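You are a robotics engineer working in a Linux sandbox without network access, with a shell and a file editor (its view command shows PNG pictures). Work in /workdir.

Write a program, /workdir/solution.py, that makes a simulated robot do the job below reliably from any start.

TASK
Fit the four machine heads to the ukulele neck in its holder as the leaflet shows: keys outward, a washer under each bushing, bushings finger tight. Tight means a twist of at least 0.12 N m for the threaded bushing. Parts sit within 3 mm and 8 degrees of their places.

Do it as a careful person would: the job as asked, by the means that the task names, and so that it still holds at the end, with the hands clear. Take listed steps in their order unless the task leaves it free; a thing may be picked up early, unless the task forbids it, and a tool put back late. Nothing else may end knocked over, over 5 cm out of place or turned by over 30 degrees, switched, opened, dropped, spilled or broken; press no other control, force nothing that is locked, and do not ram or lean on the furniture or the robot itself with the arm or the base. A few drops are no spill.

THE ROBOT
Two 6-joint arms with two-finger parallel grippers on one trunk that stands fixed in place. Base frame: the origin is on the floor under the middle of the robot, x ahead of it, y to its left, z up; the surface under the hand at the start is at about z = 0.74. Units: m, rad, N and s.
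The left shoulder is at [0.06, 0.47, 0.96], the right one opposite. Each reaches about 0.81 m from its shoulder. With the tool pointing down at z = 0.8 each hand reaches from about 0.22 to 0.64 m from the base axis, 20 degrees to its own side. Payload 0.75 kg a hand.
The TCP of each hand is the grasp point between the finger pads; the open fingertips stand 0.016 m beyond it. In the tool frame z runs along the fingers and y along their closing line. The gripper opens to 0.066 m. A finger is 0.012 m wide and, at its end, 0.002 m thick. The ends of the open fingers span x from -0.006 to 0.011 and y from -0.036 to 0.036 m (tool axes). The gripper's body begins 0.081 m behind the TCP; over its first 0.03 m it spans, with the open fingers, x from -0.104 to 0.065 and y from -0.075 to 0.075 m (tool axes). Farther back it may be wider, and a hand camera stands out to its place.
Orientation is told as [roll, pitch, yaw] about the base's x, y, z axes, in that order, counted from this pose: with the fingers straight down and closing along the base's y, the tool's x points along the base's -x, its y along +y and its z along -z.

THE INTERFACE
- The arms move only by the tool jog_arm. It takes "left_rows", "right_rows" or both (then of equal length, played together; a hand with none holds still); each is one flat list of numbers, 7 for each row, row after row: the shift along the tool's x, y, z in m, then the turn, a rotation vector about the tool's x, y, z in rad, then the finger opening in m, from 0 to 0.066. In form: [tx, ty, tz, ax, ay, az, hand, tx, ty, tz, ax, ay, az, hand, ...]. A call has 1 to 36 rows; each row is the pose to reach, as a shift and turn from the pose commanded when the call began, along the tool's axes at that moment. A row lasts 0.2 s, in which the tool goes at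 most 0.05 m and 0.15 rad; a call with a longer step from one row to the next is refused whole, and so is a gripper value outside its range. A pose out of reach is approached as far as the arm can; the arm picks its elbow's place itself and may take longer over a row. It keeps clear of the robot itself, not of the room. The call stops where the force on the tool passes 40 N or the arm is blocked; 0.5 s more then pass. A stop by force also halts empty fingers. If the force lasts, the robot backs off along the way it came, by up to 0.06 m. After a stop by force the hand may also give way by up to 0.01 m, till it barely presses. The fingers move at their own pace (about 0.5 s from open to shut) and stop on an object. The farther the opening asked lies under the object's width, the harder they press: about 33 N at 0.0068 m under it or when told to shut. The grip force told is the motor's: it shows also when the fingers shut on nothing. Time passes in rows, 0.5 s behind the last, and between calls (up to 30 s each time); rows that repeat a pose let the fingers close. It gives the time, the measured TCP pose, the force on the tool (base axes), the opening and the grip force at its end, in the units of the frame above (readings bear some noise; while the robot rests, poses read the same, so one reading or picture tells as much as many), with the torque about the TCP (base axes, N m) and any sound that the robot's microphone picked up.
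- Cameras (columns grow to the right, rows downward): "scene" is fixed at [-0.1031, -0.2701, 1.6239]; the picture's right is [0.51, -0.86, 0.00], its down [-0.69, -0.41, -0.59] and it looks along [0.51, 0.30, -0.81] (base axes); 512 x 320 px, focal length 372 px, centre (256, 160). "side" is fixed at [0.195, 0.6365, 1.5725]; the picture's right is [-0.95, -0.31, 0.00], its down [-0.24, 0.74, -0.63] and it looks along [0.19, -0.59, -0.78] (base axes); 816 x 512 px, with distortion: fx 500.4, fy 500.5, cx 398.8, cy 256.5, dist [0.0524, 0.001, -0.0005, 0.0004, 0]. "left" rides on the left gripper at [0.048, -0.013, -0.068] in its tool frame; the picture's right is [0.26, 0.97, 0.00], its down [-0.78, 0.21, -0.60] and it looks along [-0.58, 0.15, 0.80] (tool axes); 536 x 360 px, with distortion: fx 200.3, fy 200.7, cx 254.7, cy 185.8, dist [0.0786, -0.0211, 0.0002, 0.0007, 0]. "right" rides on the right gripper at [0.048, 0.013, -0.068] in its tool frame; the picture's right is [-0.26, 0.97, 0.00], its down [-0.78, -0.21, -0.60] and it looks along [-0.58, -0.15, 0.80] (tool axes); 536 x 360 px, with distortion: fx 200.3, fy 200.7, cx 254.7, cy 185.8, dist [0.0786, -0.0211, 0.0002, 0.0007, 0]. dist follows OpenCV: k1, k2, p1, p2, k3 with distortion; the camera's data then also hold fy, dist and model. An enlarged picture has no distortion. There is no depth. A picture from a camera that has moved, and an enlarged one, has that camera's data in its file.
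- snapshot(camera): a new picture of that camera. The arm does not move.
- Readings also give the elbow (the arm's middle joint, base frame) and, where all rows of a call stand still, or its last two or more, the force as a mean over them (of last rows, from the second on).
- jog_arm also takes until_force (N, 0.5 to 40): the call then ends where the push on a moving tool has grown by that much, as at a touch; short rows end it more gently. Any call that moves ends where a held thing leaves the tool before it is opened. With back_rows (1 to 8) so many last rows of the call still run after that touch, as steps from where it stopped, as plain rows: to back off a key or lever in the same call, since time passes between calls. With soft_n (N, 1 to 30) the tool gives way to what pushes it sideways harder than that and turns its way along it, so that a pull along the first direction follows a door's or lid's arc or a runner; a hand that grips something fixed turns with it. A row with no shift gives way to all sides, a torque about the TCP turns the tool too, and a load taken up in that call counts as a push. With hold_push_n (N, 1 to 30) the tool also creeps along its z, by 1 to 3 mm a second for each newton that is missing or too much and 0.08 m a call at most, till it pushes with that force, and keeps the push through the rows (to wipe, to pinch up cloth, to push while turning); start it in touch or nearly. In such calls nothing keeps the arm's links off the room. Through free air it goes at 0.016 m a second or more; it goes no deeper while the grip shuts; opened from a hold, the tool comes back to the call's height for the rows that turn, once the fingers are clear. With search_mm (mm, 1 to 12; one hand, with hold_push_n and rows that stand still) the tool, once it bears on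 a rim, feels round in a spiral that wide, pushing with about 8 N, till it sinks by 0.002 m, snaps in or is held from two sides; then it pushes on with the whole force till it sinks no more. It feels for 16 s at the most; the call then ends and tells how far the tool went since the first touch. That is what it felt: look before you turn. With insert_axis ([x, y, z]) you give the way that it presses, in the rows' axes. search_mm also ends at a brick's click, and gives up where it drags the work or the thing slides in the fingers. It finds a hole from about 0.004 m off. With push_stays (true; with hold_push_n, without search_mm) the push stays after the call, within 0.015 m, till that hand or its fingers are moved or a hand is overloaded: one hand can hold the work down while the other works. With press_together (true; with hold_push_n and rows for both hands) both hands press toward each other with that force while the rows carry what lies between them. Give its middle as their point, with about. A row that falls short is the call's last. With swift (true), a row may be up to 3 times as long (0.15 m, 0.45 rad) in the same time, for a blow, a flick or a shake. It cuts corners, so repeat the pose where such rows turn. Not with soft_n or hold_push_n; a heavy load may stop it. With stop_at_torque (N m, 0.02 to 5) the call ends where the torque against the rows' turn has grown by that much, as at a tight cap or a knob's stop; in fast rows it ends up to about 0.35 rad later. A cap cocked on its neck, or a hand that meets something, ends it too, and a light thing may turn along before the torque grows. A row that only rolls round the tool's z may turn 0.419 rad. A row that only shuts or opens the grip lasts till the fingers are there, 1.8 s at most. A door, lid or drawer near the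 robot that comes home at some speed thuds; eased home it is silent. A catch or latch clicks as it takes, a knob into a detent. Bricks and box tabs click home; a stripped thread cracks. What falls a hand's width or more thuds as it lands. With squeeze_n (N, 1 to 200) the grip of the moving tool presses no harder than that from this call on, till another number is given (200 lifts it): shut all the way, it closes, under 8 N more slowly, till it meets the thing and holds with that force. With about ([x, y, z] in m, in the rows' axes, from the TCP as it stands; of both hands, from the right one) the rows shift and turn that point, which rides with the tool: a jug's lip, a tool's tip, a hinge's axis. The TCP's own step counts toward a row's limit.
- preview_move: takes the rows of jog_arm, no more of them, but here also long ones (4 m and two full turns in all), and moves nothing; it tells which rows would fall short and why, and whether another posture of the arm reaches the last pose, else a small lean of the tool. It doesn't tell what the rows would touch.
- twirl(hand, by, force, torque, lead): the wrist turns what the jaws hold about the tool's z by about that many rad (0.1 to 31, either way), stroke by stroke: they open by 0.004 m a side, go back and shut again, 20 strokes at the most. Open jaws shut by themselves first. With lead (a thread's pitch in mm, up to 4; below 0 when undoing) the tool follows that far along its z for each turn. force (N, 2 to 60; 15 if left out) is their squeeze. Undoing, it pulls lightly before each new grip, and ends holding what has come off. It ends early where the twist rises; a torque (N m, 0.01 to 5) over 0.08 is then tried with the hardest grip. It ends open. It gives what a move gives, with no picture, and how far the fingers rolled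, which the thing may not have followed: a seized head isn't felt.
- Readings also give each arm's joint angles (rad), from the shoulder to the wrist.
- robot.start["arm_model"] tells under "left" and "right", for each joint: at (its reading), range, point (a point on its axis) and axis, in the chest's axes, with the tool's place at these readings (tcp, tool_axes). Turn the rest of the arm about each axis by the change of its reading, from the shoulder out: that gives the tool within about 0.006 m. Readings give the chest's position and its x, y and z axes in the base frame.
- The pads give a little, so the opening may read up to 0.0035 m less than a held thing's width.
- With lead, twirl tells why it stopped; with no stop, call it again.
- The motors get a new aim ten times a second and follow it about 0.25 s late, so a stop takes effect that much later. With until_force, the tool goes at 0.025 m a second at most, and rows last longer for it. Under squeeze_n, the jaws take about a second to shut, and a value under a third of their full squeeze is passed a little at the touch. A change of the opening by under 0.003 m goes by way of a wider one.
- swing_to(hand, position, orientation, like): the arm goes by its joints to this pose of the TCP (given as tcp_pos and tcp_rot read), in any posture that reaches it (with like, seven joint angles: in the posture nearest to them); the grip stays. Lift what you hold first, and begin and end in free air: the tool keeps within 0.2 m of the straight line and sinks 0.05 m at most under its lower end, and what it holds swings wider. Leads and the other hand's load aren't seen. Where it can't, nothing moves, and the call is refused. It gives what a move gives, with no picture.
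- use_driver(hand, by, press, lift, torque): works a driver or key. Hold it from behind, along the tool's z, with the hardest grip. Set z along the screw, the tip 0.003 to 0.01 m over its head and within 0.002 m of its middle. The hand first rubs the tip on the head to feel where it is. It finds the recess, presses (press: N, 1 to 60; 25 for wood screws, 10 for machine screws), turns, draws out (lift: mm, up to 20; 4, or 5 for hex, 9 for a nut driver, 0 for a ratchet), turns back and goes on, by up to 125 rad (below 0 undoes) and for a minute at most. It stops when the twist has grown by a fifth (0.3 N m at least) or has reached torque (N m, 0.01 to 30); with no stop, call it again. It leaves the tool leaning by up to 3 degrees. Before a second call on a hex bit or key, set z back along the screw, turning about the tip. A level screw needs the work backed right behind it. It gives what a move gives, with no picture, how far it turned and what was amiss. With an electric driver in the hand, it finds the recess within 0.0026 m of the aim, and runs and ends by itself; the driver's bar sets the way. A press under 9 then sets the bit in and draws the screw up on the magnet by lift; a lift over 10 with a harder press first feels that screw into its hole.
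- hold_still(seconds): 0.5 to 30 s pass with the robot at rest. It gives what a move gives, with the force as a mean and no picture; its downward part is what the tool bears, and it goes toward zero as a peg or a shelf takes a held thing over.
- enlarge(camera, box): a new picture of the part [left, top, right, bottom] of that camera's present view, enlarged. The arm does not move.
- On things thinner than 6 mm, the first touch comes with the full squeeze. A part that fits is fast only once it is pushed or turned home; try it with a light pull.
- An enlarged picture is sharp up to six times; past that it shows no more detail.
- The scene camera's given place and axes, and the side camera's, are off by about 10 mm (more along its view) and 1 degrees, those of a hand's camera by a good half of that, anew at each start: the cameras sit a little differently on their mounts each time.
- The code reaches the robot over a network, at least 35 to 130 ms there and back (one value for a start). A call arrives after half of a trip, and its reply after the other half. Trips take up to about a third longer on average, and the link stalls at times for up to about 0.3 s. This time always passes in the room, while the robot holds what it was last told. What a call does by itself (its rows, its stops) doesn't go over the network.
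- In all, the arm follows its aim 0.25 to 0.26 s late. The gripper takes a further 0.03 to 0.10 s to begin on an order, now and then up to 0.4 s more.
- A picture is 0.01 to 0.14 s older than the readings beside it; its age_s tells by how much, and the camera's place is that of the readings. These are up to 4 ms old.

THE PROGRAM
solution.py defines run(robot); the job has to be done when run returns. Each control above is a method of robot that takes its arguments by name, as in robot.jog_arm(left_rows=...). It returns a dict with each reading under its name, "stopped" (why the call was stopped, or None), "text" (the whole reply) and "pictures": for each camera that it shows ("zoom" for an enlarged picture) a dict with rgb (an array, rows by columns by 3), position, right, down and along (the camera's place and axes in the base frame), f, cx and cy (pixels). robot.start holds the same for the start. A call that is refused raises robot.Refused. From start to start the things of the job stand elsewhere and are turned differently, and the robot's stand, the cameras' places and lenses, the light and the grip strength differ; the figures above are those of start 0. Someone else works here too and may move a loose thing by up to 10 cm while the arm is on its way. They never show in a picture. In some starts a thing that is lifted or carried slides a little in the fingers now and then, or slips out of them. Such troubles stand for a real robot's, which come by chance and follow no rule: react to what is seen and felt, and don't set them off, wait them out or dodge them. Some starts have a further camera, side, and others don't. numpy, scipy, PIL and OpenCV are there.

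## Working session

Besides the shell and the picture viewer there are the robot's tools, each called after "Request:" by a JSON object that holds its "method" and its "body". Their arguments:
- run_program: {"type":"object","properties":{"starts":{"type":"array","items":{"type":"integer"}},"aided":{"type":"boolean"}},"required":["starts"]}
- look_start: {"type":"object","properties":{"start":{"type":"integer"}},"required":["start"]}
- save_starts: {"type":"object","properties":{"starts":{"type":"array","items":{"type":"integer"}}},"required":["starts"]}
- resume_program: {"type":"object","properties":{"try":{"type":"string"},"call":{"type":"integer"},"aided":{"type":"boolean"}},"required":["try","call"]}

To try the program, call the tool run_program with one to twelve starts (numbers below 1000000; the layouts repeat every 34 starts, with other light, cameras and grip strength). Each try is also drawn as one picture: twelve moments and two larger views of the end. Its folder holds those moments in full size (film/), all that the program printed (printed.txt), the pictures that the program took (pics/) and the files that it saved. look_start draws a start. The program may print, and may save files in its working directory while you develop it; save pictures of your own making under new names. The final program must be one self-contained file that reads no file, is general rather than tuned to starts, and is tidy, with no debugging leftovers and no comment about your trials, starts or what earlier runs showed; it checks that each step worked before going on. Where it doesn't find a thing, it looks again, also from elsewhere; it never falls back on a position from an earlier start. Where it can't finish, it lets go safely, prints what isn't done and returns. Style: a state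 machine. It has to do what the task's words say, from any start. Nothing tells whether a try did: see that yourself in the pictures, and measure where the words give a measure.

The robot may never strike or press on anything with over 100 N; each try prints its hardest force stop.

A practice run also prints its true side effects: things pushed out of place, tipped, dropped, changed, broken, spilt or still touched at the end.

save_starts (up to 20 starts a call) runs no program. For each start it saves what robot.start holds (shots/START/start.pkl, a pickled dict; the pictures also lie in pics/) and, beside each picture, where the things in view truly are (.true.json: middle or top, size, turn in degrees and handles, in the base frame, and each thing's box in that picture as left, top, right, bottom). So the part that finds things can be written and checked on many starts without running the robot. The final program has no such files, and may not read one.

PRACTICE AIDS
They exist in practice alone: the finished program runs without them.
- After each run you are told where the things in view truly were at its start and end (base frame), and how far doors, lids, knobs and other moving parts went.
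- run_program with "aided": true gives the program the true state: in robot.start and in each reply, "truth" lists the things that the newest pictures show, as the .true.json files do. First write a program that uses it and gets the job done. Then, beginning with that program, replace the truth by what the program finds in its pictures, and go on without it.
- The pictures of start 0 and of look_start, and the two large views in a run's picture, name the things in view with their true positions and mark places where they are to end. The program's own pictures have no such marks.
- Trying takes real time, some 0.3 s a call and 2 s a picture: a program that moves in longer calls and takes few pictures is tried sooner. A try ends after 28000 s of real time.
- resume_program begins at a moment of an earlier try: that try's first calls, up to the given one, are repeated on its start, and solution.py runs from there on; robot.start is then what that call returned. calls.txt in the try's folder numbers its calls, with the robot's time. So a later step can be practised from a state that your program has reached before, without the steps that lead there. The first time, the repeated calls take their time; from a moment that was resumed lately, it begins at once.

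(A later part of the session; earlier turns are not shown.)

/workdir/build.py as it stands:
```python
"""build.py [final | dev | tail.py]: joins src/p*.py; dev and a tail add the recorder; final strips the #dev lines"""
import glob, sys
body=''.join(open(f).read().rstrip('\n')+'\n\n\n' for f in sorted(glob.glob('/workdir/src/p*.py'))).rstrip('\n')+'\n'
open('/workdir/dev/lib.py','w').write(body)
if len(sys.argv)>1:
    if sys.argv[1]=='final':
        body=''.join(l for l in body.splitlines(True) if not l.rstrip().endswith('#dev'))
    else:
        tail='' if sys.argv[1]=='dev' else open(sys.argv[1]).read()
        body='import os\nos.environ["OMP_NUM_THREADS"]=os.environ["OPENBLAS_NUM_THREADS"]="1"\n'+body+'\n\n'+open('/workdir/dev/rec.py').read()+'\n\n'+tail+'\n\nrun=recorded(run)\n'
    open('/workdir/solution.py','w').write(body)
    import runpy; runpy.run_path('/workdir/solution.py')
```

```bash
cd /workdir && cat src/p7_bench.py dev/fake.py dev/rec.py
```

```text
# ---------------------------------------------------------------------------------------------
# The bench: both arms, and what is known of the things on it
# ---------------------------------------------------------------------------------------------

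TABLE, CLUTTER = 0.74, 55 * MM
# Half the size of the patch of table that one picture is searched in.
TILE = np.array([0.075, 0.115])


def around(radius):
    return np.array(list(itertools.product((-1, 1), (-1, 1), (0, 0.6)))) * radius


class Bench:
    def __init__(self, robot):
        self.arms = [Arm(robot, "left"), Arm(robot, "right")]
        self.out, self.parts = set(self.arms), []
        self.holder = self.leaflet = None
        self.surveys = 0

    def loose(self, kind):
        return [part for part in self.parts if part.kind is kind and part.post is None]

    def fitted(self, kind, post=0):
        return next((part for part in self.parts if part.kind is kind and part.post == post), None)

    def missing(self, kinds):
        return [kind for kind in kinds if sum(part.kind is kind for part in self.parts) < kind.count]

    def terrain(self, *without, blind=False):
        """The height map; where things may lie unseen, it is as high as they are all over."""
        without += tuple(self.in_hand())
        bodies = [(PLATFORM, np.eye(4)), (HOLDER.solids + TAIL.solids, self.holder), (LEAFLET_STEPS, self.leaflet)]
        return Terrain(self.holder[2, 3] + CLUTTER * blind, bodies + [p.body for p in self.parts if p not in without])

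    def travel(self, arm, goal, blind=False):
        load = carry(arm.held, arm.part.kind.shape.points[::5]) if arm.part else None
        margin = 25 * MM if blind or arm.part and arm.part.kind is NECKS else 12 * MM
        arm.move(*route(arm, goal, self.terrain(blind=blind), load, margin))

    def park(self, arm):
        if arm in self.out:
            rest = pose((0.3, 0.45 * arm.sign, 1.0), attitude(-0.2 * arm.sign))
            arm.move(arm.within_reach(shifted(arm.tool, Z * max(0.0, 0.95 - arm.tool[2, 3]))), rest)
            self.out.remove(arm)

    def use(self, arm):
        for other in self.arms:
            if other is not arm:
                self.park(other)
        self.out.add(arm)

    def vantages(self, arm, point, distances, offs, yaws, tilts):
        """The tool poses from which an arm can safely look at a point."""
        bearing = heading(point - arm.chain.shoulder)
        tools = np.array([vantage(arm, point, distance, bearing + yaw * DEG, tilt * DEG, off * DEG)
                          for distance, off, yaw, tilt in itertools.product(distances, offs, yaws, tilts)])
        return tools[arm.reaches(tools, 0.005) & (self.terrain(blind=True).hand_room(tools, WIDE) > 25 * MM)]

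    # Finding the holder and the leaflet, and calibrating the arms on the holder

    def sight_holder(self, arm, guess, rough):
        view = arm.look(carry(guess, HOLDER.solids[1].corners * (1.7 if rough else 1.05)))
        (x, y, z), yaws = guess[:3, 3], heading(guess[:, 0]) + np.arange(-12, 13, 3) * DEG
        rests = [M for rise in ((-0.012, 0, 0.012) if rough else (0,)) for M in spun(pose(Z * (z + rise)), yaws)]
        matches = Plan(view, (x - 0.05, y - 0.05), (x + 0.05, y + 0.05), z + NEST * MM, 2.5 * MM).scan(HOLDER, rests, 0.1)
        return view, Fit([view], HOLDER, matches[0][1] if matches else guess, [0.02] * 3 + [0.1] * 3,
                         [8, 6, 6, 5, 5, 4, 4, 3, 3, 2, 1.5, 1, 0.7, 0.7])

    def sight_leaflet(self, arm):
        view = arm.look(self.holder[:3, 3] + np.vstack([at(box(60, 350, -250, 450), z) for z in (0, 120)]))
        shifts = np.mgrid[0.05:0.3:0.007, -0.2:0.35:0.01, 0:1].reshape(3, -1).T
        plane = Plan(view, (0.4, -0.6), (1.2, 0.9), self.holder[2, 3], 4 * MM, 4)
        _, match = plane.best(LEAFLET, [level(self.holder[:3, 3], yaw * DEG) for yaw in range(-130, -49, 2)], shifts)
        return Fit([view], LEAFLET, match, [0.01, 0.01, 0.003, 0.01, 0.01, 0.03], [10, 8, 6, 5, 4])

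    def find_holder(self):
        """Looks for the holder and the leaflet from on high; returns the calibration that this begins."""
        arm = self.arms[0]
        self.use(arm)

        def face(point, yaw):
            arm.move(arm.within_reach(vantage(arm, point, 0.35, yaw, 12 * DEG, 19 * DEG)), opening=WIDE)

        for x, y, yaw in ((0.48, 0.06, -0.3), (0.46, -0.06, -0.6), (0.48, 0.2, -0.1), (0.4, 0.06, 0.0)):
            face(np.array([x, y, TABLE]), yaw)
            plane = Plan(arm.look(), (0.25, -0.3), (0.7, 0.35), TABLE + NEST * MM, 2.5 * MM)
            for _, match in plane.scan(HOLDER, spun(pose(Z * TABLE), np.arange(-138, -41, 4) * DEG), 0.25)[:1]:
                face(match[:3, 3], yaw)
                view, fit = self.sight_holder(arm, match, True)
                log('holder', round(_, 2), round(fit.quality, 2), fmt(fit.pose))  #dev
                if fit.quality > 0.4:
                    calibration = Calibration(self.arms, match)
                    calibration.add(arm, view, fit)
                    self.holder = calibration.holder
                    leaflet = self.sight_leaflet(arm)
                    log('leaflet', round(leaflet.quality, 2), round(leaflet.length, 2), fmt(leaflet.pose))  #dev
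                    if leaflet.quality > 0.55 and leaflet.length > 0.5:
                        self.leaflet = level((*leaflet.pose[:2, 3], TABLE), heading(leaflet.pose[:, 0]))
                        return calibration
        raise Setback("the holder and its leaflet weren't found")

    def calibrate(self):
        calibration = self.find_holder()
        beside = inverse(self.holder) @ self.leaflet
        for arm in self.arms:
            self.use(arm)
            arm.grip(WIDE)
            tools = self.vantages(arm, self.holder[:3, 3] + Z * NEST * MM, (0.17, 0.22, 0.28), (14, 24),
                                  range(-140, 141, 20), (-15, 0, 15, 30, 42))
            views = []
            for tool in varied(arm, tools, 7) + varied(arm, tools[1::2], 4):
                self.travel(arm, tool, blind=True)
                view, fit = self.sight_holder(arm, self.holder, len(views) < 2)
                log(arm.side, 'q %.2f len %.2f' % (fit.quality, fit.length), fmt(inverse(self.holder) @ fit.pose))  #dev
                if fit.quality > 0.4 and fit.length > 0.5:
                    calibration.add(arm, view, fit)
                    self.holder, self.leaflet = calibration.holder, calibration.holder @ beside
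                    views.append(view)
                if len(views) == 7:
                    break
            if len(views) < 4:
                raise Setback(f"the {arm.side} hand's camera doesn't see the holder well")
            calibration.add_fingers(arm, views)
            self.holder, self.leaflet = calibration.holder, calibration.holder @ beside
        log('chi', [norm(calibration.misses(k, calibration.values)).round(1) for k in (0, 1)], fmt(self.holder), fmt(self.leaflet))  #dev

    # Finding the loose things

    def watch(self, point, slant):
        """Takes a camera high over a point, as nearly as it can at that slant; returns its arm."""
        for arm in self.arms[::-1 if point[1] < 0.1 else 1]:
            tools = self.vantages(arm, point, (0.3,), (12,), range(-75, 76, 15), range(-20, 50, 5))
            if len(tools):
                cameras = tools @ arm.eye
                cost = abs(np.arccos(unit(cameras[:, :3, 3] - point)[:, 2]) - slant) + 0.3 * abs(cameras[:, 0, 0])
                self.use(arm)
                if arm.opening < WIDE:
                    arm.grip(WIDE)
                self.travel(arm, tools[cost.argmin()], blind=True)
                return arm
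        return None

    def ground(self, *without):
        """The height map of what a loose part may lie on."""
        return self.terrain(*without, *(part for part in self.parts if part.post is None and part.kind.small))

    def spot(self, view, kind, middle, half, ground, floor=0.0):
        """The good fits of a kind of thing in a patch of the table, at about some height over it."""
        eye, floor, fits = view.camera[:3, 3], ground.table + floor, []
        rises = np.unique(ground.heights[abs(ground.heights - floor) < 0.03]) - floor
        plane = Plan(view, middle[:2] - half, middle[:2] + half, floor + kind.outline.middle[2], kind.grain,
                     90 if kind.small else 200)
        for lies in kind.lies:
            for score, match in plane.scan(kind.outline, [shifted(M, Z * floor) for M in lies], 0.36)[:5]:
                if kind.small and not view.grey(kind.shape, match):
                    continue
                ray, points = (eye - match[:3, 3]) / (eye[2] - match[2, 3]), carry(match, kind.shape.points[::3])
                points[:, :2] += 0.3 * (carry(match, kind.shape.middle) - points)[:, :2]
                fits += [kind.fit(view, shifted(match, ray * rise)) for rise in rises
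                         if abs(ground.above(points + ray * rise, ground.heights).min()) < 1.5 * MM]
        return [fit for fit in fits if fit.merit > 0.85 * kind.least]

    def blockers(self, *without):
        return [(LEAFLET_STEPS[::3], self.leaflet)] + [p.body for p in self.parts if p.kind.small and p not in without]

    def examine(self, arm, part):
        """Takes a close look at a thing that is thought to lie there and corrects its pose; tells if it's there."""
        kind = part.kind
        view = arm.look(part.middle + (carry(part.pose, kind.shape.corners) - part.middle) * 1.15 if not kind.small
                        else part.middle + around(kind.shape.size + 0.012))
        view.blockers += self.blockers(part)
        ground = self.ground(part)
        floor = carry(part.pose, kind.shape.corners)[:, 2].min() - ground.table
        fits = [kind.fit(view, part.pose @ level((0, 0, 0), yaw)) for yaw in (0, np.pi)[:1 + (kind is BOARDS)]]
        fit = max(fits + self.spot(view, kind, part.middle, 19 * kind.grain, ground, floor), key=lambda fit: fit.evidence)
        log('examine', kind.name, 'merit %.2f len %.0f lean %.0f' % (fit.merit, fit.length * 1000, lean(fit.pose) / DEG), part.middle * 1000, fmt(inverse(part.pose) @ kind.like(fit.pose, part.pose)), [(round(lean(f.pose) / DEG), round(float(f.merit), 2)) for f in fits + self.spot(view, kind, part.middle, 19 * kind.grain, ground, floor)] if kind is BUSHINGS else ''); snap('examine', view, (kind.shape, fit.pose))  #dev
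        if fit.merit < kind.least or fit.length < 4 * kind.shape.size:
            return False
        part.pose = kind.like(fit.pose, part.pose)
        return True

    def take_stock(self, arm, view, kinds, point, half, floors=(0.0,)):
        """Adds the things of some kinds that a view shows round a point, if a close look bears them out."""
        view.blockers.append(self.blockers()[0])
        ground, hand = self.ground(), view.blockers[:1]
        fits = [fit for kind in kinds for floor in floors for fit in self.spot(view, kind, point, half, ground, floor)]
        tried = []
        for fit in sorted(fits, key=lambda fit: -fit.evidence):
            part, view.blockers = Part(fit.kind, fit.pose), hand + self.blockers()
            rivals = [other for other in self.parts if other.kind.small] + [p for p in tried if p.kind is part.kind]
            if (part.kind.small and any(norm((other.middle - part.middle)[:2]) < 0.012 for other in rivals)
                    or not part.kind.small and not self.missing([part.kind])
                    or view.shows(carry(part.pose, part.kind.shape.points)).mean() < 0.75):
                continue
            tried.append(part)
            log('candidate', part.kind.name, 'merit %.2f lean %.0f' % (fit.merit, lean(fit.pose) / DEG))  #dev
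            if self.examine(arm, part):
                self.parts.append(part)

    def find_large(self):
        """Looks for the washer board and the neck."""
        for slant, (x, y) in itertools.product((12, 28), ((0.3, -0.16), (0.3, 0.2), (0.4, 0), (0.45, -0.24), (0.42, 0.3))):
            point, kinds = np.array([x, y, self.holder[2, 3]]), self.missing((BOARDS, NECKS))
            arm = kinds and self.watch(point, slant * DEG)
            if arm:
                self.take_stock(arm, arm.look(), kinds, point + [0.04, -0.07 * (y > 0), 0], np.array([0.2, 0.25]))
        for kind in self.missing((BOARDS, NECKS)):
            raise Setback(f"the {kind.name} wasn't found")

    def sweep(self, slant, again):
        """Looks for small parts all over the table, patch by patch.

        A second sweep reaches farther, looks on top of the holder too, and ends once all are found.
        """
        side, point = 0.08 * again, self.holder[:3, 3]
        unseen = np.mgrid[0.19:0.78:0.02, -0.38 - side:0.34 + side:0.02, point[2]:point[2] + 1].reshape(3, -1).T
        terrain = self.terrain()
        unseen = unseen[terrain.above(unseen, terrain.heights) > (-0.07 if again else -0.03)]
        while len(unseen) and (self.missing(FITTINGS) or not again):
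            together = (abs(unseen[:, None, :2] - unseen[:, :2]) < TILE).all(2)
            nearest = norm(unseen - point).argmin()
            patch = together[(together.sum(1) * together[nearest]).argmax()]
            point = unseen[patch].mean(0)
            arm = self.watch(point, slant)
            if arm:
                view = arm.look(point + at(oblong(*TILE / MM + 15), 10))
                room = (unseen[:, None] + around(0.016)).reshape(-1, 3)
                seen = view.shows(room).reshape(len(unseen), -1).all(1) & (abs(unseen - point)[:, :2] < TILE + 0.03).all(1)
                patch = seen if (seen & patch).sum() > patch.sum() / 4 else seen | patch
                log('tile', point, arm.side, round(view.f), patch.sum(), len(unseen)); snap('tile', view)  #dev
                self.take_stock(arm, view, (HEADS, BUSHINGS, WASHERS), point, TILE + 0.035, (0.0, 0.045)[:1 + again])
            unseen = unseen[~patch]

    def survey(self):
        """Finds all loose things anew."""
        self.parts = [part for part in self.parts if part.post is not None]
        self.find_large()
        for again in (False, True):
            self.sweep((12, 28, 20, 4)[self.surveys % 4] * DEG, again)
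            self.surveys += 1
        log('STOCK', [(p.kind.name, np.round(p.middle * 1000).astype(int).tolist(), round(lean(p.pose) / DEG)) for p in self.parts if p.post is None])  #dev

    def stops(self, kind, steepest):
        """Poses in which a part may be put down: washers on the board's ridges, the others on the free table."""
        board, terrain = self.loose(BOARDS)[0], self.terrain()
        if kind is WASHERS:
            ridges = [board.pose @ pose(point) for point in at(RIDGES, 18)]
            return [level(M[:3, 3], yaw) for M in ridges for yaw in np.arange(0, 360, 10) * DEG
                    if not any(part.kind.small and norm(part.middle - M[:3, 3]) < 0.025 and part not in self.in_hand()
                               for part in self.parts)]
        free = (terrain.heights <= terrain.table + MM).astype(np.uint8)
        clear = cv2.distanceTransform(free, cv2.DIST_L2, 5) * terrain.GRAIN
        grid = np.mgrid[0.25:0.56:0.01, board.pose[1, 3] - 0.05:0.37:0.01].reshape(2, -1).T
        room = clear[tuple(np.round((grid - terrain.LOW) / terrain.GRAIN).astype(int).T)] - kind.shape.size - 0.015
        merit, spots = np.where(room > 0, np.minimum(room, 0.035) - 0.15 * norm(grid - [0.33, 0]), -np.inf), []
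        while len(spots) < 7 and merit.max() > -np.inf:
            spots.append(np.r_[grid[merit.argmax()], terrain.table])
            merit[norm(grid - spots[-1][:2]) < 0.07] = -np.inf
        rests = [shifted(rest, -carry(rest, kind.shape.middle) * [1, 1, 0]) for rest in kind.rests if lean(rest) < steepest]
        return [level(spot, yaw) @ rest for spot in spots for rest in rests for yaw in np.arange(0, 360, 30) * DEG]

    def in_hand(self):
        return [arm.part for arm in self.arms if arm.part]
"""dry run of the logic: python3 dev/fake.py [-v] [-d seed] layouts..."""
import os,sys
os.environ["OMP_NUM_THREADS"]=os.environ["OPENBLAS_NUM_THREADS"]="1"
sys.path[:0]=['/workdir/tmp']
exec(compile(open('/workdir/dev/lib.py').read(),'/workdir/dev/lib.py','exec')); exec(open('/workdir/dev/rec.py').read())
from lay import things
snap=lambda *a:None
HOLD=pickle.load(open('/workdir/tmp/holders.pkl','rb'))
class World:
    class Refused(Exception): pass
    def __init__(w,s,seed):
        w.start=pickle.load(open('/workdir/shots/%d/start.pkl'%s,'rb')); w.n=0; w.time=0; w.pics=0; w.last=w.start; w.rng=np.random.default_rng(seed+s); w.trouble=seed
        w.arms={k:Arm(w,k) for k in('left','right')}; w.H=HOLD[s]; w.L=level(w.H[:3,3]+[.17,.1,0],-np.pi/2); w.P=[]; w.hits={}
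        for a in w.arms.values(): a.aim=a.q.copy(); a.cmd=a.chain.forward(a.q)[0]; a.turning=None
        for t in things(s):
            c=np.array([*t['centre'][:2],.74]); y=t['yaw']*DEG; n=t['name']
            if n=='machine head': w.P.append(Part(HEADS,level(c,y+np.pi/2)@pose((-.0168,0,0))))
            if n=='washer': w.P.append(Part(WASHERS,level(c+Z*0.018,0)))
            if n=='threaded bushing':
                M=level(c+Z*(t['foot_top_z'][0]-.74)*(t['tilt']==0),y+30*DEG)@BUSHINGS.rests[{0:0,180:1,90:2}[int(round(t['tilt']/90)*90)]]; w.P.append(Part(BUSHINGS,M))
            if 'neck' in n: w.P.append(Part(NECKS,level(c,y)@pose((0.156,0,0))))
            if n=='washer board': w.P.append(Part(BOARDS,level(c,y)))
            if n=='leaflet' and c[1]<.4: w.L=level(c,y)@pose((0,-.088,0))
    def terrain(w,*out): return Terrain(.74,[(PLATFORM,np.eye(4)),(HOLDER.solids+TAIL.solids,w.H),(LEAFLET_STEPS,w.L)]+[p.body for p in w.P if p not in out])
    def seat(w,kind,post): return w.H@(pose(Z*kind.seat) if kind is NECKS else pose((*POSTS[post]*MM,kind.seat)))
    def drop(w,p):
        for post in range(p.kind.count):
            S=w.seat(p.kind,post)
            if norm((p.pose-S)[:2,3])<.003 and lean(p.pose)<.1: p.pose=level(S[:3,3]+Z*.006*(p.kind is BUSHINGS),heading(p.pose[:,0])); p.post=post; return
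        rest=min(p.kind.rests,key=lambda r:abs(lean(r)-lean(p.pose))); R=swing(p.pose[:3,:3]@(p.kind.like(rest,p.pose) if 0 else rest)[2,:3],Z) if lean(rest)<.1 or lean(rest)>3 else np.eye(3)
        p.pose=turned(p.pose,R,p.middle); T=w.terrain(p); pts=carry(p.pose,p.kind.shape.points); p.pose=shifted(p.pose,-Z*T.above(pts,T.heights).min())
    def scatter(w,p,at):
        T=w.terrain(p)
        for k in range(300):
            M=level(np.r_[at[:2]+w.rng.uniform(-1,1,2)*(.05+k/3000),.74],w.rng.uniform(0,7) if p.kind.small else heading(p.pose[:,0]))@p.kind.rests[w.rng.integers(len(p.kind.rests))]
            if M[0,3]>.22 and T.above(carry(M,p.kind.shape.points),T.medium).min()>-1e-3: p.pose=M; log('** scattered',p.kind.name,p.middle*1000,lean(M)/DEG); return
    def jog_arm(w,left_rows=None,right_rows=None,**o):
        side='left' if left_rows else 'right'; a=w.arms[side]; rows=np.reshape(left_rows or right_rows,(-1,7)); assert 1<=len(rows)<=36; w.n+=1; w.time+=.2*len(rows)+.6; O=B=a.cmd; stop=None; text=''
        other=[b for b in w.arms.values() if b is not a][0]
        T=w.terrain(a.part,*[p for p in w.P if p.kind.small and norm(p.middle[:2]-carry(a.tool,PAD)[:2])<.02])
        for r in rows:
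            M=O@nudge(r[:6]); d=six(inverse(B)@M); B=M
            if norm(d[:3])>.05 or norm(d[3:])>.15 or not 0<=r[6]<=.066: raise w.Refused('row too long')
            a.aim=a.chain.solve(M,a.aim); a.cmd=M; e=norm(a.chain.error(a.aim,M)[0][:3])
            if e>.003: text+='short by %.4f m '%e
            before=a.tool; a.q=np.clip(a.q,a.aim-TRAIL,a.aim+TRAIL); tool=a.tool
            if r[6]>.002:
                if a.part: p=a.part; a.part=None; w.drop(p)
                a.gap=r[6]; a.turning=None
            elif a.gap>.002 and not a.part and not a.turning:
                pad=carry(tool,PAD); a.gap=0
                for p in w.P:
                    if p.kind is not BOARDS and norm(carry(p.pose,p.kind.grasps[::7]@np.r_[PAD,1]@np.eye(4)[:,:3])-pad).min()<.005:
                        a.gap=p.kind.width-.001
                        if p.kind is BUSHINGS and p.post is not None: a.turning=p; a.slip=0
                        else: a.part=p; a.held=inverse(tool)@p.pose; p.post=None
            if a.turning:
                p=a.turning; d=turn_vector(tool[:3,:3]@before[:3,:3].T)[2]
                if p.pose[2,3]>w.seat(BUSHINGS,0)[2,3]: p.pose=shifted(turned(p.pose,turn(Z*d),p.middle),Z*d/2/np.pi*MM)
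                else: a.slip+=d; a.gap=.0196*np.cos(abs(wrap(a.slip-30*DEG,60*DEG)))-.0006; p.tight=True
            if a.part:
                a.part.pose=tool@a.held
                if w.trouble and a.part.pose[2,3]>.8 and w.rng.random()<.0015: p=a.part; a.part=None; a.gap=0; w.scatter(p,p.pose[:3,3]); stop='slipped out'; break
                if w.trouble and w.rng.random()<.003: a.held=turned(a.held,turn(Y*w.rng.normal()*(.2 if a.part.kind.small else .02)),PAD); log('** slid')
            room=min(T.room(tool,P,T.heights) for P in hand_points(round(float(a.gap),3)))
            if a.part and norm((a.part.pose-w.H)[:2,3])>.05: room=min(room,T.room(a.part.pose,a.part.kind.shape.points[::5],T.heights)+.003)
            if room<-.0015: w.hits[w.n]=round(room*1000,1); log('** HIT',side,room*1000,tool[:3,3])
            near=norm(carry(tool,hand_points(.03)[1][::5])[:,None]-carry(other.tool,hand_points(.03)[1][::5])).min()
            if near<.03: w.hits[w.n]='hands %.0f'%(near*1000)
        r=dict(stopped=stop,text=text,time=w.time)
        for k,b in w.arms.items():
            R=b.tool[:3,:3]@DOWN; r.update({k+'_tcp_pos':b.tool[:3,3],k+'_tcp_rot':[np.arctan2(R[2,1],R[2,2]),-np.arcsin(R[2,0]),np.arctan2(R[1,0],R[0,0])],k+'_joint angles':np.insert(b.q,2,0),k+'_finger_gap':b.gap,k+'_torque':[0,0,0]})
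        w.last=r; return r
    def enlarge(w,camera,box):
        L=w.arms[camera].lens; k=536/(box[2]-box[0]); w.pics+=1; w.n+=1
        return dict(pictures=dict(zoom=dict(rgb=np.zeros((357,536,3),np.uint8),f=L['f']*k,cx=(L['cx']-box[0])*k,cy=(L['cy']-box[1])*k)))
class Fit:
    def __init__(f,views,shape,guess,spread,reaches,axes=None):
        C=[W.H] if shape is HOLDER else [p.kind.like(p.pose,guess) for p in W.P if p.kind.shape is (HEAD if shape is POST_TOP else shape)]
        if shape is POST_TOP: C=[pose(M[:3,3]) for M in C]
        d=lambda M:norm(carry(M,shape.middle)-carry(guess,shape.middle))+norm(six(inverse(M)@guess)[3:])*min(shape.size,.05)/2
        M=min(C,key=d); ok=d(M)<reaches[0]*1.7*MM; f.pose=shifted(M,W.rng.normal(size=3)*1e-4) if ok else guess
        P=carry(f.pose,shape.points); share=views[0].shows(P).mean(); f.length=share*shape.lengths.sum()*.6; f.merit=f.quality=.8 if ok and share>.05 else .1
def spot(self,view,kind,middle,half,ground,floor=0):
    return [f for p in W.P if p.kind is kind and (abs((p.middle if kind.small else p.pose[:3,3])-middle)[:2]<half).all() for f in [kind.fit(view,p.pose)] if f.merit>.5]
Bench.spot=spot
def calibrate(self): self.holder,self.leaflet=W.H,W.L
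Bench.calibrate=calibrate
A=sys.argv[1:]; seed=int(A.pop(A.index('-d')+1)) if '-d' in A else 0
for s in [int(a) for a in A if a.isdigit()]:
    W=_rec=World(s,seed); _log=open('/workdir/tmp/fake%d.txt'%s,'w'); t=time.process_time(); print('==',s,flush=True)
    try: run(W)
    except Exception: traceback.print_exc(limit=-3)
    _log.close(); L=open('/workdir/tmp/fake%d.txt'%s).read()
    print('   calls',W.n,'pics',W.pics,'sim %.0f cpu %.0f'%(W.time,time.process_time()-t),'fitted',sum(p.post is not None for p in W.P),'tight',sum(p.tight for p in W.P),'relays',len(re.findall('] down',L)),'maxcost',max(map(float,re.findall(r'PLAN.*cost ([\d.]+)',L)),default=0),'spanner',re.findall(r'SPANNER \d (\w)\w+ tilt (-?\d+)',L),'hits',dict(list(W.hits.items())[:6]),flush=True)
import pickle, time, traceback, sys
np.set_printoptions(suppress=True,linewidth=200,precision=2)
cv2.setNumThreads(1)
_log=None; _rec=None
def log(*a):
    print(f'[{_rec.n if _rec else 0}]',*a,file=_log or sys.stdout,flush=True)
def keep(name,data):
    with open(name+'.pkl','ab') as f: pickle.dump(data,f)
def loadall(name):
    out=[]
    with open(name,'rb') as f:
        while 1:
            try: out.append(pickle.load(f))
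            except EOFError: return out
def _pack(r):
    r=dict(r); r['pictures']={k:{**p,'rgb':cv2.imencode('.png',np.ascontiguousarray(p['rgb']),[16,1])[1]} for k,p in r.get('pictures',{}).items()}; return r
def unpack(r):
    r=dict(r); r['pictures']={k:{**p,'rgb':cv2.imdecode(p['rgb'],1)} for k,p in r.get('pictures',{}).items()}; return r
class Recorder:
    def __init__(s,robot):
        s.robot=robot; s.start=robot.start; s.Refused=robot.Refused; s.n=0; s.time=0; s.last=robot.start; keep('rec',('start',{},_pack(robot.start)))
    def __getattr__(s,name):
        def call(**kw):
            try: r=getattr(s.robot,name)(**kw)
            except s.Refused as e:
                log('REFUSED',name,e); keep('rec',(name,kw,None)); raise
            s.n+=1; keep('rec',(name,kw,_pack(r))); s.last=r; s.time=r.get('time',s.time)
            for w in re.findall(r'[^.\n]*(?:thud|crack|click|heard|sound)[^.\n]*',r.get('text','')): log('SOUND',w)
            if r.get('stopped'): log('stopped:',r['stopped'])
            return r
        return call
class Replay:
    class Refused(Exception): pass
    class End(BaseException): pass
    def __init__(s,path,end=10**9):
        global _rec
        s.L=loadall(path+'/rec.pkl'); s.start=unpack(s.L[0][2]); s.n=0; s.k=0; s.time=0; s.end=end; _rec=s
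    def __getattr__(s,name):
        def call(**kw):
            s.k+=1
            if s.k>=len(s.L) or s.n>=s.end: raise s.End()
            n,k,r=s.L[s.k]
            if n!=name: print('diverged',n,name); raise s.End()
            if r is None: raise s.Refused()
            s.n+=1; s.last=r; return unpack(r)
        return call
def recorded(f):
    def go(robot):
        global _log,_rec
        _log=open('log.txt','w'); _rec=Recorder(robot); t=time.time()
        try: f(_rec)
        except Exception as e: print('EXC',repr(e)); traceback.print_exc(file=_log)
        log('end; real',round(time.time()-t),'cpu',round(time.process_time()))
    return go
def fmt(M): return '%s mm %s deg'%(np.round(M[:3,3]*1000,2),np.round(turn_vector(M[:3,:3])/DEG,2))
def snap(name,v,*pairs):
    im=v.rgb[...,::-1].copy()
    for (shape,M),col in zip(pairs,itertools.cycle(((0,255,0),(0,0,255),(255,200,0),(255,0,255)))):
        P=carry(M,shape.points[shape.seen(carry(inverse(M),v.camera[:3,3]))]); P=P[v.shows(P)]
        for u in v.pixels(P): cv2.circle(im,(int(u[0]*16),int(u[1]*16)),10,col,-1,cv2.LINE_AA,4)
    cv2.imwrite('v%03d_%s.jpg'%(_rec.n,name),im)
def shot(arm,tag,pts=None,**more):
    v=arm.look(pts); keep('views',dict(tag=tag,side=arm.side,pic=dict(rgb=cv2.imencode('.png',v.rgb)[1],f=v.f,cx=v.centre[0]+.5,cy=v.centre[1]+.5),camera=v.camera,tool=arm.tool,gap=arm.gap,q=arm.q,n=_rec.n,**more)); return v
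```

```bash
cd /workdir && python3 build.py && (timeout 560 python3 dev/fake.py 1 2 3 4 5 6 7 8 9 10 > tmp/f1.txt 2>&1 & timeout 560 python3 dev/fake.py 11 12 13 14 15 16 17 18 19 > tmp/f2.txt 2>&1; wait); cat tmp/f1.txt tmp/f2.txt | cut -c1-330
```

```text
== 1
Done: all parts are fitted and the bushings are tight.
   calls 932 pics 205 sim 1649 cpu 25 fitted 11 tight 4 relays 3 maxcost 8.1 spanner [('l', '25'), ('l', '14'), ('l', '14'), ('l', '5')] hits {170: np.float64(-18.8)}
== 2
Done: all parts are fitted and the bushings are tight.
   calls 878 pics 193 sim 1557 cpu 21 fitted 9 tight 4 relays 0 maxcost 3.6 spanner [('r', '14'), ('r', '10'), ('l', '5'), ('l', '0')] hits {134: np.float64(-19.0), 135: np.float64(-7.2)}
== 3
Done: all parts are fitted and the bushings are tight.
   calls 974 pics 212 sim 1708 cpu 44 fitted 9 tight 4 relays 5 maxcost 18.8 spanner [('l', '14'), ('l', '5'), ('l', '5'), ('l', '0')] hits {176: np.float64(-18.8)}
== 4
Done: all parts are fitted and the bushings are tight.
   calls 939 pics 204 sim 1641 cpu 37 fitted 9 tight 4 relays 4 maxcost 34.4 spanner [('l', '14'), ('l', '5'), ('l', '5'), ('l', '0')] hits {148: np.float64(-18.9)}
== 5
Done: all parts are fitted and the bushings are tight.
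   calls 932 pics 205 sim 2076 cpu 38 fitted 13 tight 4 relays 3 maxcost 9.6 spanner [('r', '40'), ('l', '40'), ('r', '35'), ('l', '25')] hits {174: np.float64(-20.0)}
== 6
Done: all parts are fitted and the bushings are tight.
   calls 881 pics 194 sim 1531 cpu 23 fitted 9 tight 4 relays 0 maxcost 3.0 spanner [('l', '14'), ('r', '14'), ('r', '10'), ('l', '5')] hits {137: np.float64(-18.8)}
== 7
Choose: no bushing can be taken to its place.
Choose: no bushing can be taken to its place.
Choose: no bushing can be taken to its place.
Choose: no bushing can be taken to its place.
Choose: no bushing can be taken to its place.
Choose: no bushing can be taken to its place.
Choose: no bushing can be taken to its place.
Choose: no bushing can be taken to its place.
Choose: no bushing can be taken to its place.
Choose: no bushing can be taken to its place.
Choose: no bushing can be taken to its place.
Choose: no bushing can be taken to its place.
Choose: no bushing can be taken to its place.
Not done - bushing: 1 not fitted.
   calls 783 pics 175 sim 1330 cpu 32 fitted 9 tight 3 relays 3 maxcost 6.9 spanner [('l', '0'), ('l', '0'), ('l', '0')] hits {169: np.float64(-18.8), 253: np.float64(-2.6)}
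== 8
Done: all parts are fitted and the bushings are tight.
   calls 952 pics 207 sim 1672 cpu 30 fitted 10 tight 4 relays 5 maxcost 9.2 spanner [('l', '25'), ('l', '20'), ('l', '14'), ('l', '10')] hits {63: np.float64(-15.0), 64: np.float64(-1.7), 161: np.float64(-19.0)}
== 9
Choose: no bushing can be taken to its place.
Choose: no bushing can be taken to its place.
Choose: no bushing can be taken to its place.
Choose: no bushing can be taken to its place.
Choose: no bushing can be taken to its place.
Choose: no bushing can be taken to its place.
Choose: no bushing can be taken to its place.
Choose: no bushing can be taken to its place.
Choose: no bushing can be taken to its place.
Choose: no bushing can be taken to its place.
Choose: no bushing can be taken to its place.
Choose: no bushing can be taken to its place.
Choose: no bushing can be taken to its place.
Not done - bushing: 1 not fitted.
   calls 761 pics 170 sim 1300 cpu 23 fitted 10 tight 3 relays 2 maxcost 7.2 spanner [('l', '25'), ('l', '14'), ('l', '14')] hits {133: np.float64(-18.7)}
== 10
Choose: no machine head can be taken to its place.
Choose: no machine head can be taken to its place.
Choose: no machine head can be taken to its place.
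Choose: no machine head can be taken to its place.
Choose: no machine head can be taken to its place.
Choose: no machine head can be taken to its place.
Choose: no machine head can be taken to its place.
Choose: no machine head can be taken to its place.
Choose: no machine head can be taken to its place.
Choose: no machine head can be taken to its place.
Choose: no machine head can be taken to its place.
Choose: no machine head can be taken to its place.
Choose: no machine head can be taken to its place.
Not done - machine head: 4 not fitted; neck: 1 not fitted; washer: 4 not fitted; bushing: 4 not fitted.
   calls 74 pics 35 sim 96 cpu 3 fitted 0 tight 0 relays 0 maxcost 0 spanner [] hits {}
== 11
Done: all parts are fitted and the bushings are tight.
   calls 874 pics 190 sim 1534 cpu 20 fitted 10 tight 4 relays 0 maxcost 3.9 spanner [('r', '20'), ('r', '14'), ('l', '10'), ('l', '5')] hits {127: np.float64(-18.9)}
== 12
Done: all parts are fitted and the bushings are tight.
   calls 928 pics 203 sim 1609 cpu 26 fitted 9 tight 4 relays 3 maxcost 12.5 spanner [('l', '14'), ('l', '5'), ('l', '5'), ('l', '0')] hits {157: np.float64(-18.9)}
== 13
Done: all parts are fitted and the bushings are tight.
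   calls 895 pics 197 sim 1577 cpu 28 fitted 10 tight 4 relays 1 maxcost 7.7 spanner [('r', '25'), ('l', '14'), ('r', '14'), ('l', '10')] hits {151: np.float64(-19.0)}
== 14
Done: all parts are fitted and the bushings are tight.
   calls 875 pics 193 sim 1553 cpu 26 fitted 10 tight 4 relays 0 maxcost 4.1 spanner [('r', '25'), ('l', '14'), ('r', '14'), ('l', '5')] hits {135: np.float64(-19.0)}
== 15
Done: all parts are fitted and the bushings are tight.
   calls 962 pics 211 sim 1676 cpu 39 fitted 10 tight 4 relays 5 maxcost 34.2 spanner [('l', '25'), ('l', '14'), ('l', '14'), ('l', '5')] hits {157: np.float64(-18.8)}
== 16
Done: all parts are fitted and the bushings are tight.
   calls 882 pics 195 sim 1707 cpu 24 fitted 12 tight 4 relays 0 maxcost 6.3 spanner [('l', '35'), ('r', '25'), ('l', '25'), ('r', '14')] hits {137: np.float64(-19.5)}
== 17
Choose: no bushing can be taken to its place.
Choose: no bushing can be taken to its place.
Choose: no bushing can be taken to its place.
Choose: no bushing can be taken to its place.
Choose: no bushing can be taken to its place.
Choose: no bushing can be taken to its place.
Choose: no bushing can be taken to its place.
Choose: no bushing can be taken to its place.
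Choose: no bushing can be taken to its place.
Choose: no bushing can be taken to its place.
Choose: no bushing can be taken to its place.
Choose: no bushing can be taken to its place.
Choose: no bushing can be taken to its place.
Not done - bushing: 1 not fitted.
   calls 771 pics 174 sim 1323 cpu 31 fitted 11 tight 3 relays 3 maxcost 6.2 spanner [('l', '25'), ('l', '14'), ('l', '14')] hits {166: np.float64(-18.9)}
== 18
Done: all parts are fitted and the bushings are tight.
   calls 922 pics 202 sim 1584 cpu 26 fitted 10 tight 4 relays 3 maxcost 7.3 spanner [('l', '20'), ('l', '10'), ('l', '10'), ('l', '0')] hits {148: np.float64(-19.0)}
== 19
Choose: no bushing can be taken to its place.
Choose: no bushing can be taken to its place.
Choose: no bushing can be taken to its place.
Choose: no bushing can be taken to its place.
Choose: no bushing can be taken to its place.
Choose: no bushing can be taken to its place.
Choose: no bushing can be taken to its place.
Choose: no bushing can be taken to its place.
Choose: no bushing can be taken to its place.
Choose: no bushing can be taken to its place.
Choose: no bushing can be taken to its place.
Choose: no bushing can be taken to its place.
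Choose: no bushing can be taken to its place.
Not done - bushing: 1 not fitted.
   calls 808 pics 181 sim 1374 cpu 32 fitted 10 tight 3 relays 5 maxcost 10.5 spanner [('l', '25'), ('l', '14'), ('l', '14')] hits {167: np.float64(-19.0)}
```

```bash
cd /workdir && for s in 7 9 10 17 19; do echo == $s; grep -E "STOCK" tmp/fake$s.txt | head -1 | cut -c1-700; grep -E "PLAN (bush|mach)" tmp/fake$s.txt | cut -c1-200; done; grep -E "HIT" -B3 tmp/fake8.txt | head -12 | cut -c1-200;  grep -E "HIT" -B3 tmp/fake7.txt | tail -5 | cut -c1-200; cat tmp/lay.py
```

```text
== 7
[63] STOCK [('washer board', [274, -96, 749], 0), ('neck', [285, 325, 754], 0), ('machine head', [438, -44, 765], 0), ('machine head', [393, 11, 765], 0), ('bushing', [304, 38, 747], 0), ('bushing', [495, 5, 747], 0), ('bushing', [414, -97, 747], 0), ('washer', [240, -33, 759], 0), ('washer', [246, -78, 759], 0), ('washer', [252, -122, 759], 0), ('washer', [259, -167, 759], 0), ('bushing', [364, 190, 747], 0), ('machine head', [616, -132, 765], 0), ('machine head', [477, -139, 765], 0)]
[63] PLAN machine head left post 2 cost 0.1 from [393.    11.09 764.94] lean 0 tilt 0 to [466.93 153.18 758.  ] lean 0
[71] PLAN machine head left post 2 cost 0.0 held to [466.93 153.18 758.  ] lean 0
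[79] PLAN machine head left post 1 cost 3.0 from [437.85 -44.05 764.9 ] lean 0 tilt 20 to [419.07 100.82 758.  ] lean 0
[86] PLAN machine head left post 1 cost 1.4 held to [419.07 100.82 758.  ] lean 0
[95] PLAN machine head right post None cost 4.9 from [ 476.93 -139.11  765.03] lean 0 tilt 0 to [375.45 -24.45 740.  ] lean 0
[103] PLAN machine head right post None cost 4.9 held to [375.45 -24.45 740.  ] lean 0
[110] PLAN machine head left post 3 cost 0.9 from [390.   -16.05 765.  ] lean 0 tilt 10 to [420.96 154.79 758.  ] lean 0
[119] PLAN machine head left post 3 cost 0.2 held to [420.96 154.79 758.  ] lean 0
[127] PLAN machine head right post None cost 6.9 from [ 615.98 -131.9   765.  ] lean 0 tilt 30 to [381.6  -1.5 740. ] lean 0
[135] PLAN machine head right post None cost 5.6 held to [381.6  -1.5 740. ] lean 0
[142] PLAN machine head left post 0 cost 0.4 from [390.   -16.05 765.  ] lean 0 tilt 10 to [465.04  99.21 758.  ] lean 0
[150] PLAN machine head left post 0 cost 0.2 held to [465.04  99.21 758.  ] lean 0
[313] PLAN bushing left post 2 cost 0.0 from [303.88  38.01 746.89] lean 0 tilt 0 to [466.93 153.18 782.6 ] lean 0
[320] PLAN bushing left post 2 cost 0.0 held to [466.93 153.18 782.6 ] lean 0
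[465] PLAN bushing left post 1 cost 1.7 from [494.88   5.01 746.81] lean 0 tilt 15 to [419.07 100.82 782.6 ] lean 0
[472] PLAN bushing left post 1 cost 0.5 held to [419.07 100.82 782.6 ] lean 0
[618] PLAN bushing left post 3 cost 3.2 from [414.02 -97.05 746.76] lean 0 tilt 25 to [420.96 154.79 782.6 ] lean 0
[625] PLAN bushing left post 3 cost 1.4 held to [420.96 154.79 782.6 ] lean 0
== 9
[59] STOCK [('washer board', [352, -158, 749], 0), ('neck', [340, 212, 754], 0), ('machine head', [462, -51, 765], 0), ('bushing', [483, -159, 747], 0), ('bushing', [410, 74, 747], 0), ('bushing', [275, -147, 747], 0), ('washer', [324, -92, 759], 0), ('washer', [326, -137, 759], 0), ('washer', [329, -181, 759], 0), ('washer', [331, -226, 759], 0), ('machine head', [266, 68, 765], 0), ('bushing', [423, 184, 747], 0), ('machine head', [681, -184, 765], 0), ('machine head', [581, -196, 765], 0)]
[59] PLAN machine head left post 0 cost 2.1 from [266.    67.89 765.12] lean 0 tilt 20 to [513.04  27.21 758.  ] lean 0
[67] PLAN machine head left post 0 cost 1.4 held to [513.04  27.21 758.  ] lean 0
[75] PLAN machine head right post 1 cost 2.6 from [ 581.07 -195.96  765.03] lean 0 tilt 20 to [467.07  28.82 758.  ] lean 0
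[83] PLAN machine head right post 1 cost 2.2 held to [467.07  28.82 758.  ] lean 0
[91] PLAN machine head right post 2 cost 7.2 from [ 680.96 -183.88  764.91] lean 0 tilt 40 to [514.93  81.18 758.  ] lean 0
[98] PLAN machine head right post 2 cost 5.3 held to [514.93  81.18 758.  ] lean 0
[106] PLAN machine head left post 3 cost 3.3 from [462.   -50.95 765.01] lean 0 tilt 30 to [468.96  82.79 758.  ] lean 0
[114] PLAN machine head left post 3 cost 2.2 held to [468.96  82.79 758.  ] lean 0
[272] PLAN bushing left post 0 cost 1.9 from [423.03 184.09 746.7 ] lean 0 tilt 20 to [513.04  27.21 782.6 ] lean 0
[279] PLAN bushing left post 0 cost 1.4 held to [513.04  27.21 782.6 ] lean 0
[424] PLAN bushing right post 1 cost 2.2 from [ 482.98 -159.08  746.65] lean 0 tilt 25 to [467.07  28.82 782.6 ] lean 0
[432] PLAN bushing right post 1 cost 1.4 held to [467.07  28.82 782.6 ] lean 0
[580] PLAN bushing right post None cost 4.9 from [ 275.02 -146.95  746.6 ] lean 0 tilt 0 to [330.     2.03 740.  ] lean 0
[588] PLAN bushing right post None cost 4.8 held to [330.     2.03 740.  ] lean 0
[595] PLAN bushing left post 2 cost 0.8 from [330.     2.03 746.75] lean 0 tilt 15 to [514.93  81.18 782.6 ] lean 0
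[603] PLAN bushing left post 2 cost 0.5 held to [514.93  81.18 782.6 ] lean 0
== 10
[61] STOCK [('washer board', [306, -211, 749], 0), ('neck', [245, 159, 754], 0), ('machine head', [565, -86, 765], 0), ('bushing', [617, -148, 747], 0), ('bushing', [507, -164, 747], 0), ('bushing', [499, -105, 747], 0), ('machine head', [413, -132, 765], 0), ('machine head', [419, -221, 765], 0), ('washer', [282, -188, 759], 0), ('washer', [281, -233, 759], 0), ('washer', [281, -278, 759], 0), ('washer', [282, -143, 759], 0), ('bushing', [209, -128, 747], 0), ('machine head', [585, -235, 765], 0)]
== 17
[61] STOCK [('washer board', [356, -154, 749], 0), ('neck', [313, 211, 754], 0), ('machine head', [468, -102, 765], 0), ('bushing', [270, -171, 747], 0), ('washer', [332, -86, 759], 0), ('washer', [331, -131, 759], 0), ('washer', [330, -176, 759], 0), ('washer', [329, -221, 759], 0), ('bushing', [424, 270, 747], 0), ('machine head', [561, -100, 765], 0), ('bushing', [614, 18, 747], 0), ('machine head', [445, -210, 765], 0), ('bushing', [551, -236, 747], 0), ('machine head', [631, -214, 765], 0)]
[61] PLAN machine head left post 0 cost 4.1 from [ 468.11 -102.09  764.94] lean 0 tilt 30 to [525.04  39.21 758.  ] lean 0
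[69] PLAN machine head left post 0 cost 2.1 held to [525.04  39.21 758.  ] lean 0
[77] PLAN machine head right post None cost 5.6 from [ 444.98 -210.13  765.11] lean 0 tilt 0 to [250.   -27.29 740.  ] lean 0
[85] PLAN machine head right post None cost 5.4 held to [250.   -27.29 740.  ] lean 0
[93] PLAN machine head left post 2 cost 1.2 from [250.   -44.09 765.  ] lean 0 tilt 10 to [526.93  93.18 758.  ] lean 0
[101] PLAN machine head left post 2 cost 0.9 held to [526.93  93.18 758.  ] lean 0
[109] PLAN machine head right post 1 cost 3.2 from [ 631.01 -213.99  764.82] lean 0 tilt 30 to [479.07  40.82 758.  ] lean 0
[117] PLAN machine head right post 1 cost 2.2 held to [479.07  40.82 758.  ] lean 0
[125] PLAN machine head right post None cost 6.1 from [561.02 -99.98 765.07] lean 0 tilt 20 to [264.55 -52.49 740.  ] lean 0
[132] PLAN machine head right post None cost 5.2 held to [264.55 -52.49 740.  ] lean 0
[139] PLAN machine head left post 3 cost 0.3 from [250.   -44.09 765.  ] lean 0 tilt 10 to [480.96  94.79 758.  ] lean 0
[147] PLAN machine head left post 3 cost 0.2 held to [480.96  94.79 758.  ] lean 0
[298] PLAN bushing left post 0 cost 2.0 from [424.01 270.08 746.82] lean 0 tilt 20 to [525.04  39.21 782.6 ] lean 0
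[305] PLAN bushing left post 0 cost 1.4 held to [525.04  39.21 782.6 ] lean 0
[450] PLAN bushing right post 1 cost 3.2 from [ 551.   -236.    746.77] lean 0 tilt 30 to [479.07  40.82 782.6 ] lean 0
[458] PLAN bushing right post 1 cost 2.1 held to [479.07  40.82 782.6 ] lean 0
[606] PLAN bushing left post 2 cost 4.6 from [ 269.99 -170.98  746.81] lean 0 tilt 25 to [526.93  93.18 782.6 ] lean 0
[613] PLAN bushing left post 2 cost 1.4 held to [526.93  93.18 782.6 ] lean 0
== 19
[62] STOCK [('washer board', [306, -168, 749], 0), ('neck', [321, 202, 754], 0), ('machine head', [420, -89, 765], 0), ('machine head', [507, -126, 765], 0), ('bushing', [406, -35, 747], 0), ('washer', [280, -101, 759], 0), ('washer', [281, -146, 759], 0), ('washer', [282, -191, 759], 0), ('washer', [283, -236, 759], 0), ('bushing', [603, -29, 747], 0), ('bushing', [622, 28, 747], 0), ('machine head', [583, -198, 765], 0), ('bushing', [609, -150, 747], 0), ('machine head', [436, -223, 765], 0)]
[62] PLAN machine head right post 0 cost 6.2 from [ 582.84 -198.05  764.87] lean 0 tilt 40 to [531.04  42.21 758.  ] lean 0
[70] PLAN machine head right post 0 cost 4.2 held to [531.04  42.21 758.  ] lean 0
[78] PLAN machine head left post None cost 8.1 from [419.92 -89.18 764.97] lean 0 tilt 30 to [401.6  216.49 740.  ] lean 0
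[86] PLAN machine head left post None cost 6.7 held to [401.6  216.49 740.  ] lean 0
[93] PLAN machine head left post 2 cost 1.4 from [410.   201.94 765.  ] lean 0 tilt 10 to [532.93  96.18 758.  ] lean 0
[100] PLAN machine head left post 2 cost 1.1 held to [532.93  96.18 758.  ] lean 0
[108] PLAN machine head right post 1 cost 3.8 from [ 435.99 -222.87  765.03] lean 0 tilt 30 to [485.07  43.82 758.  ] lean 0
[116] PLAN machine head right post 1 cost 2.6 held to [485.07  43.82 758.  ] lean 0
[124] PLAN machine head right post None cost 7.4 from [ 506.88 -126.02  764.95] lean 0 tilt 20 to [393.2  271.94 740.  ] lean 0
[131] PLAN machine head right post None cost 10.5 held to [ 445.45 -206.46  740.  ] lean 0
[138] PLAN machine head right post 3 cost 7.3 from [ 460.   -198.06  765.  ] lean 0 tilt 40 to [486.96  97.79 758.  ] lean 0
[146] PLAN machine head right post 3 cost 5.0 held to [486.96  97.79 758.  ] lean 0
[319] PLAN bushing left post 0 cost 2.1 from [406.03 -35.   746.87] lean 0 tilt 20 to [531.04  42.21 782.6 ] lean 0
[326] PLAN bushing left post 0 cost 1.6 held to [531.04  42.21 782.6 ] lean 0
[471] PLAN bushing right post None cost 6.1 from [ 609.09 -150.07  746.8 ] lean 0 tilt 20 to [330.     1.94 740.  ] lean 0
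[479] PLAN bushing right post None cost 5.2 held to [330.     1.94 740.  ] lean 0
[486] PLAN bushing left post 2 cost 0.8 from [330.     1.94 746.75] lean 0 tilt 15 to [532.93  96.18 782.6 ] lean 0
[494] PLAN bushing left post 2 cost 0.5 held to [532.93  96.18 782.6 ] lean 0
[639] PLAN bushing right post 1 cost 6.5 from [603.06 -28.86 746.7 ] lean 0 tilt 35 to [485.07  43.82 782.6 ] lean 0
[647] PLAN bushing right post 1 cost 2.8 held to [485.07  43.82 782.6 ] lean 0
[58] STATE PICK time 79.8 cpu 223
[61] examine machine head merit 0.80 len 954 lean 0 [443.02 -37.18 765.16] [-0.15  0.28 -0.  ] mm [0. 0. 0.] deg 
[62]   hover [-0.08 -0.06 -0.  ]
[63] ** HIT left -15.000016857367518 [ 0.43 -0.03  0.78]
[63] ** HIT left -15.000016857368184 [ 0.43 -0.03  0.78]
[63] gap 0.008900000000000002 [-0.04 -0.08  0.02] mm [ 0.   -0.    0.01] deg
[64] ** HIT left -8.333350045785506 [ 0.43 -0.03  0.79]
[64] ** HIT left -1.666683331774446 [ 0.43 -0.03  0.8 ]
--
[156] STATE PICK time 227.0 cpu 232
[159] examine neck merit 0.80 len 1142 lean 0 [329.95 227.7  753.94] [-0.31 -0.18 -0.23] mm [0. 0. 0.] deg 
[160]   hover [-0.05 -0.05 -0.  ]
[251] board merit 0.80 [-0.24 -0.06  0.07] mm [0. 0. 0.] deg
[252]   hover [0.01 0.08 0.55]
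[253] ** HIT right -2.6395374872228983 [ 0.24 -0.03  0.77]
[253] ** HIT right -2.639537686188409 [ 0.24 -0.03  0.77]
[253] ** HIT right -2.6395376861971798 [ 0.24 -0.03  0.77]
import json,glob,numpy as np,cv2
def things(s):
    out={}
    for f in glob.glob(f'/workdir/shots/{s}/pics/*.true.json'):
        d=json.load(open(f))
        for t in (d if isinstance(d,list) else d.get('things',d)): out[(t['name'],tuple(t['centre']))]=t
    return list(out.values())
if __name__=='__main__':
    ims=[]
    for s in range(20):
        im=np.full((400,300,3),255,np.uint8); P=lambda x,y:(int((0.5-y)*400),int((0.8-x)*400))
        im=np.full((270,380,3),255,np.uint8)
        for t in things(s):
            c=np.array(t['centre'][:2]); y=np.radians(t['yaw']); R=np.array([[np.cos(y),-np.sin(y)],[np.sin(y),np.cos(y)]])
            q=[P(*(c+R@(np.array(t['size'][:2])*k/2))) for k in ((1,1),(1,-1),(-1,-1),(-1,1))]
            col={'machine head':(255,0,0),'threaded bushing':(0,0,255)}.get(t['name'],(0,120,0))
            cv2.polylines(im,[np.array(q)],True,col,1)
            if t['tilt']>5: cv2.putText(im,str(t['tilt']),P(*c),0,.4,(0,0,0))
        for y in (0.47,-0.47): cv2.circle(im,P(0.06,y),int(0.58*400),(200,200,200),1)
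        cv2.putText(im,str(s),(5,15),0,.5,(0,0,0)); cv2.rectangle(im,(0,0),(379,269),(0,0,0)); ims.append(im)
    cv2.imwrite('/workdir/tmp/lay.png',np.vstack([np.hstack(ims[i:i+4]) for i in range(0,20,4)]))
```

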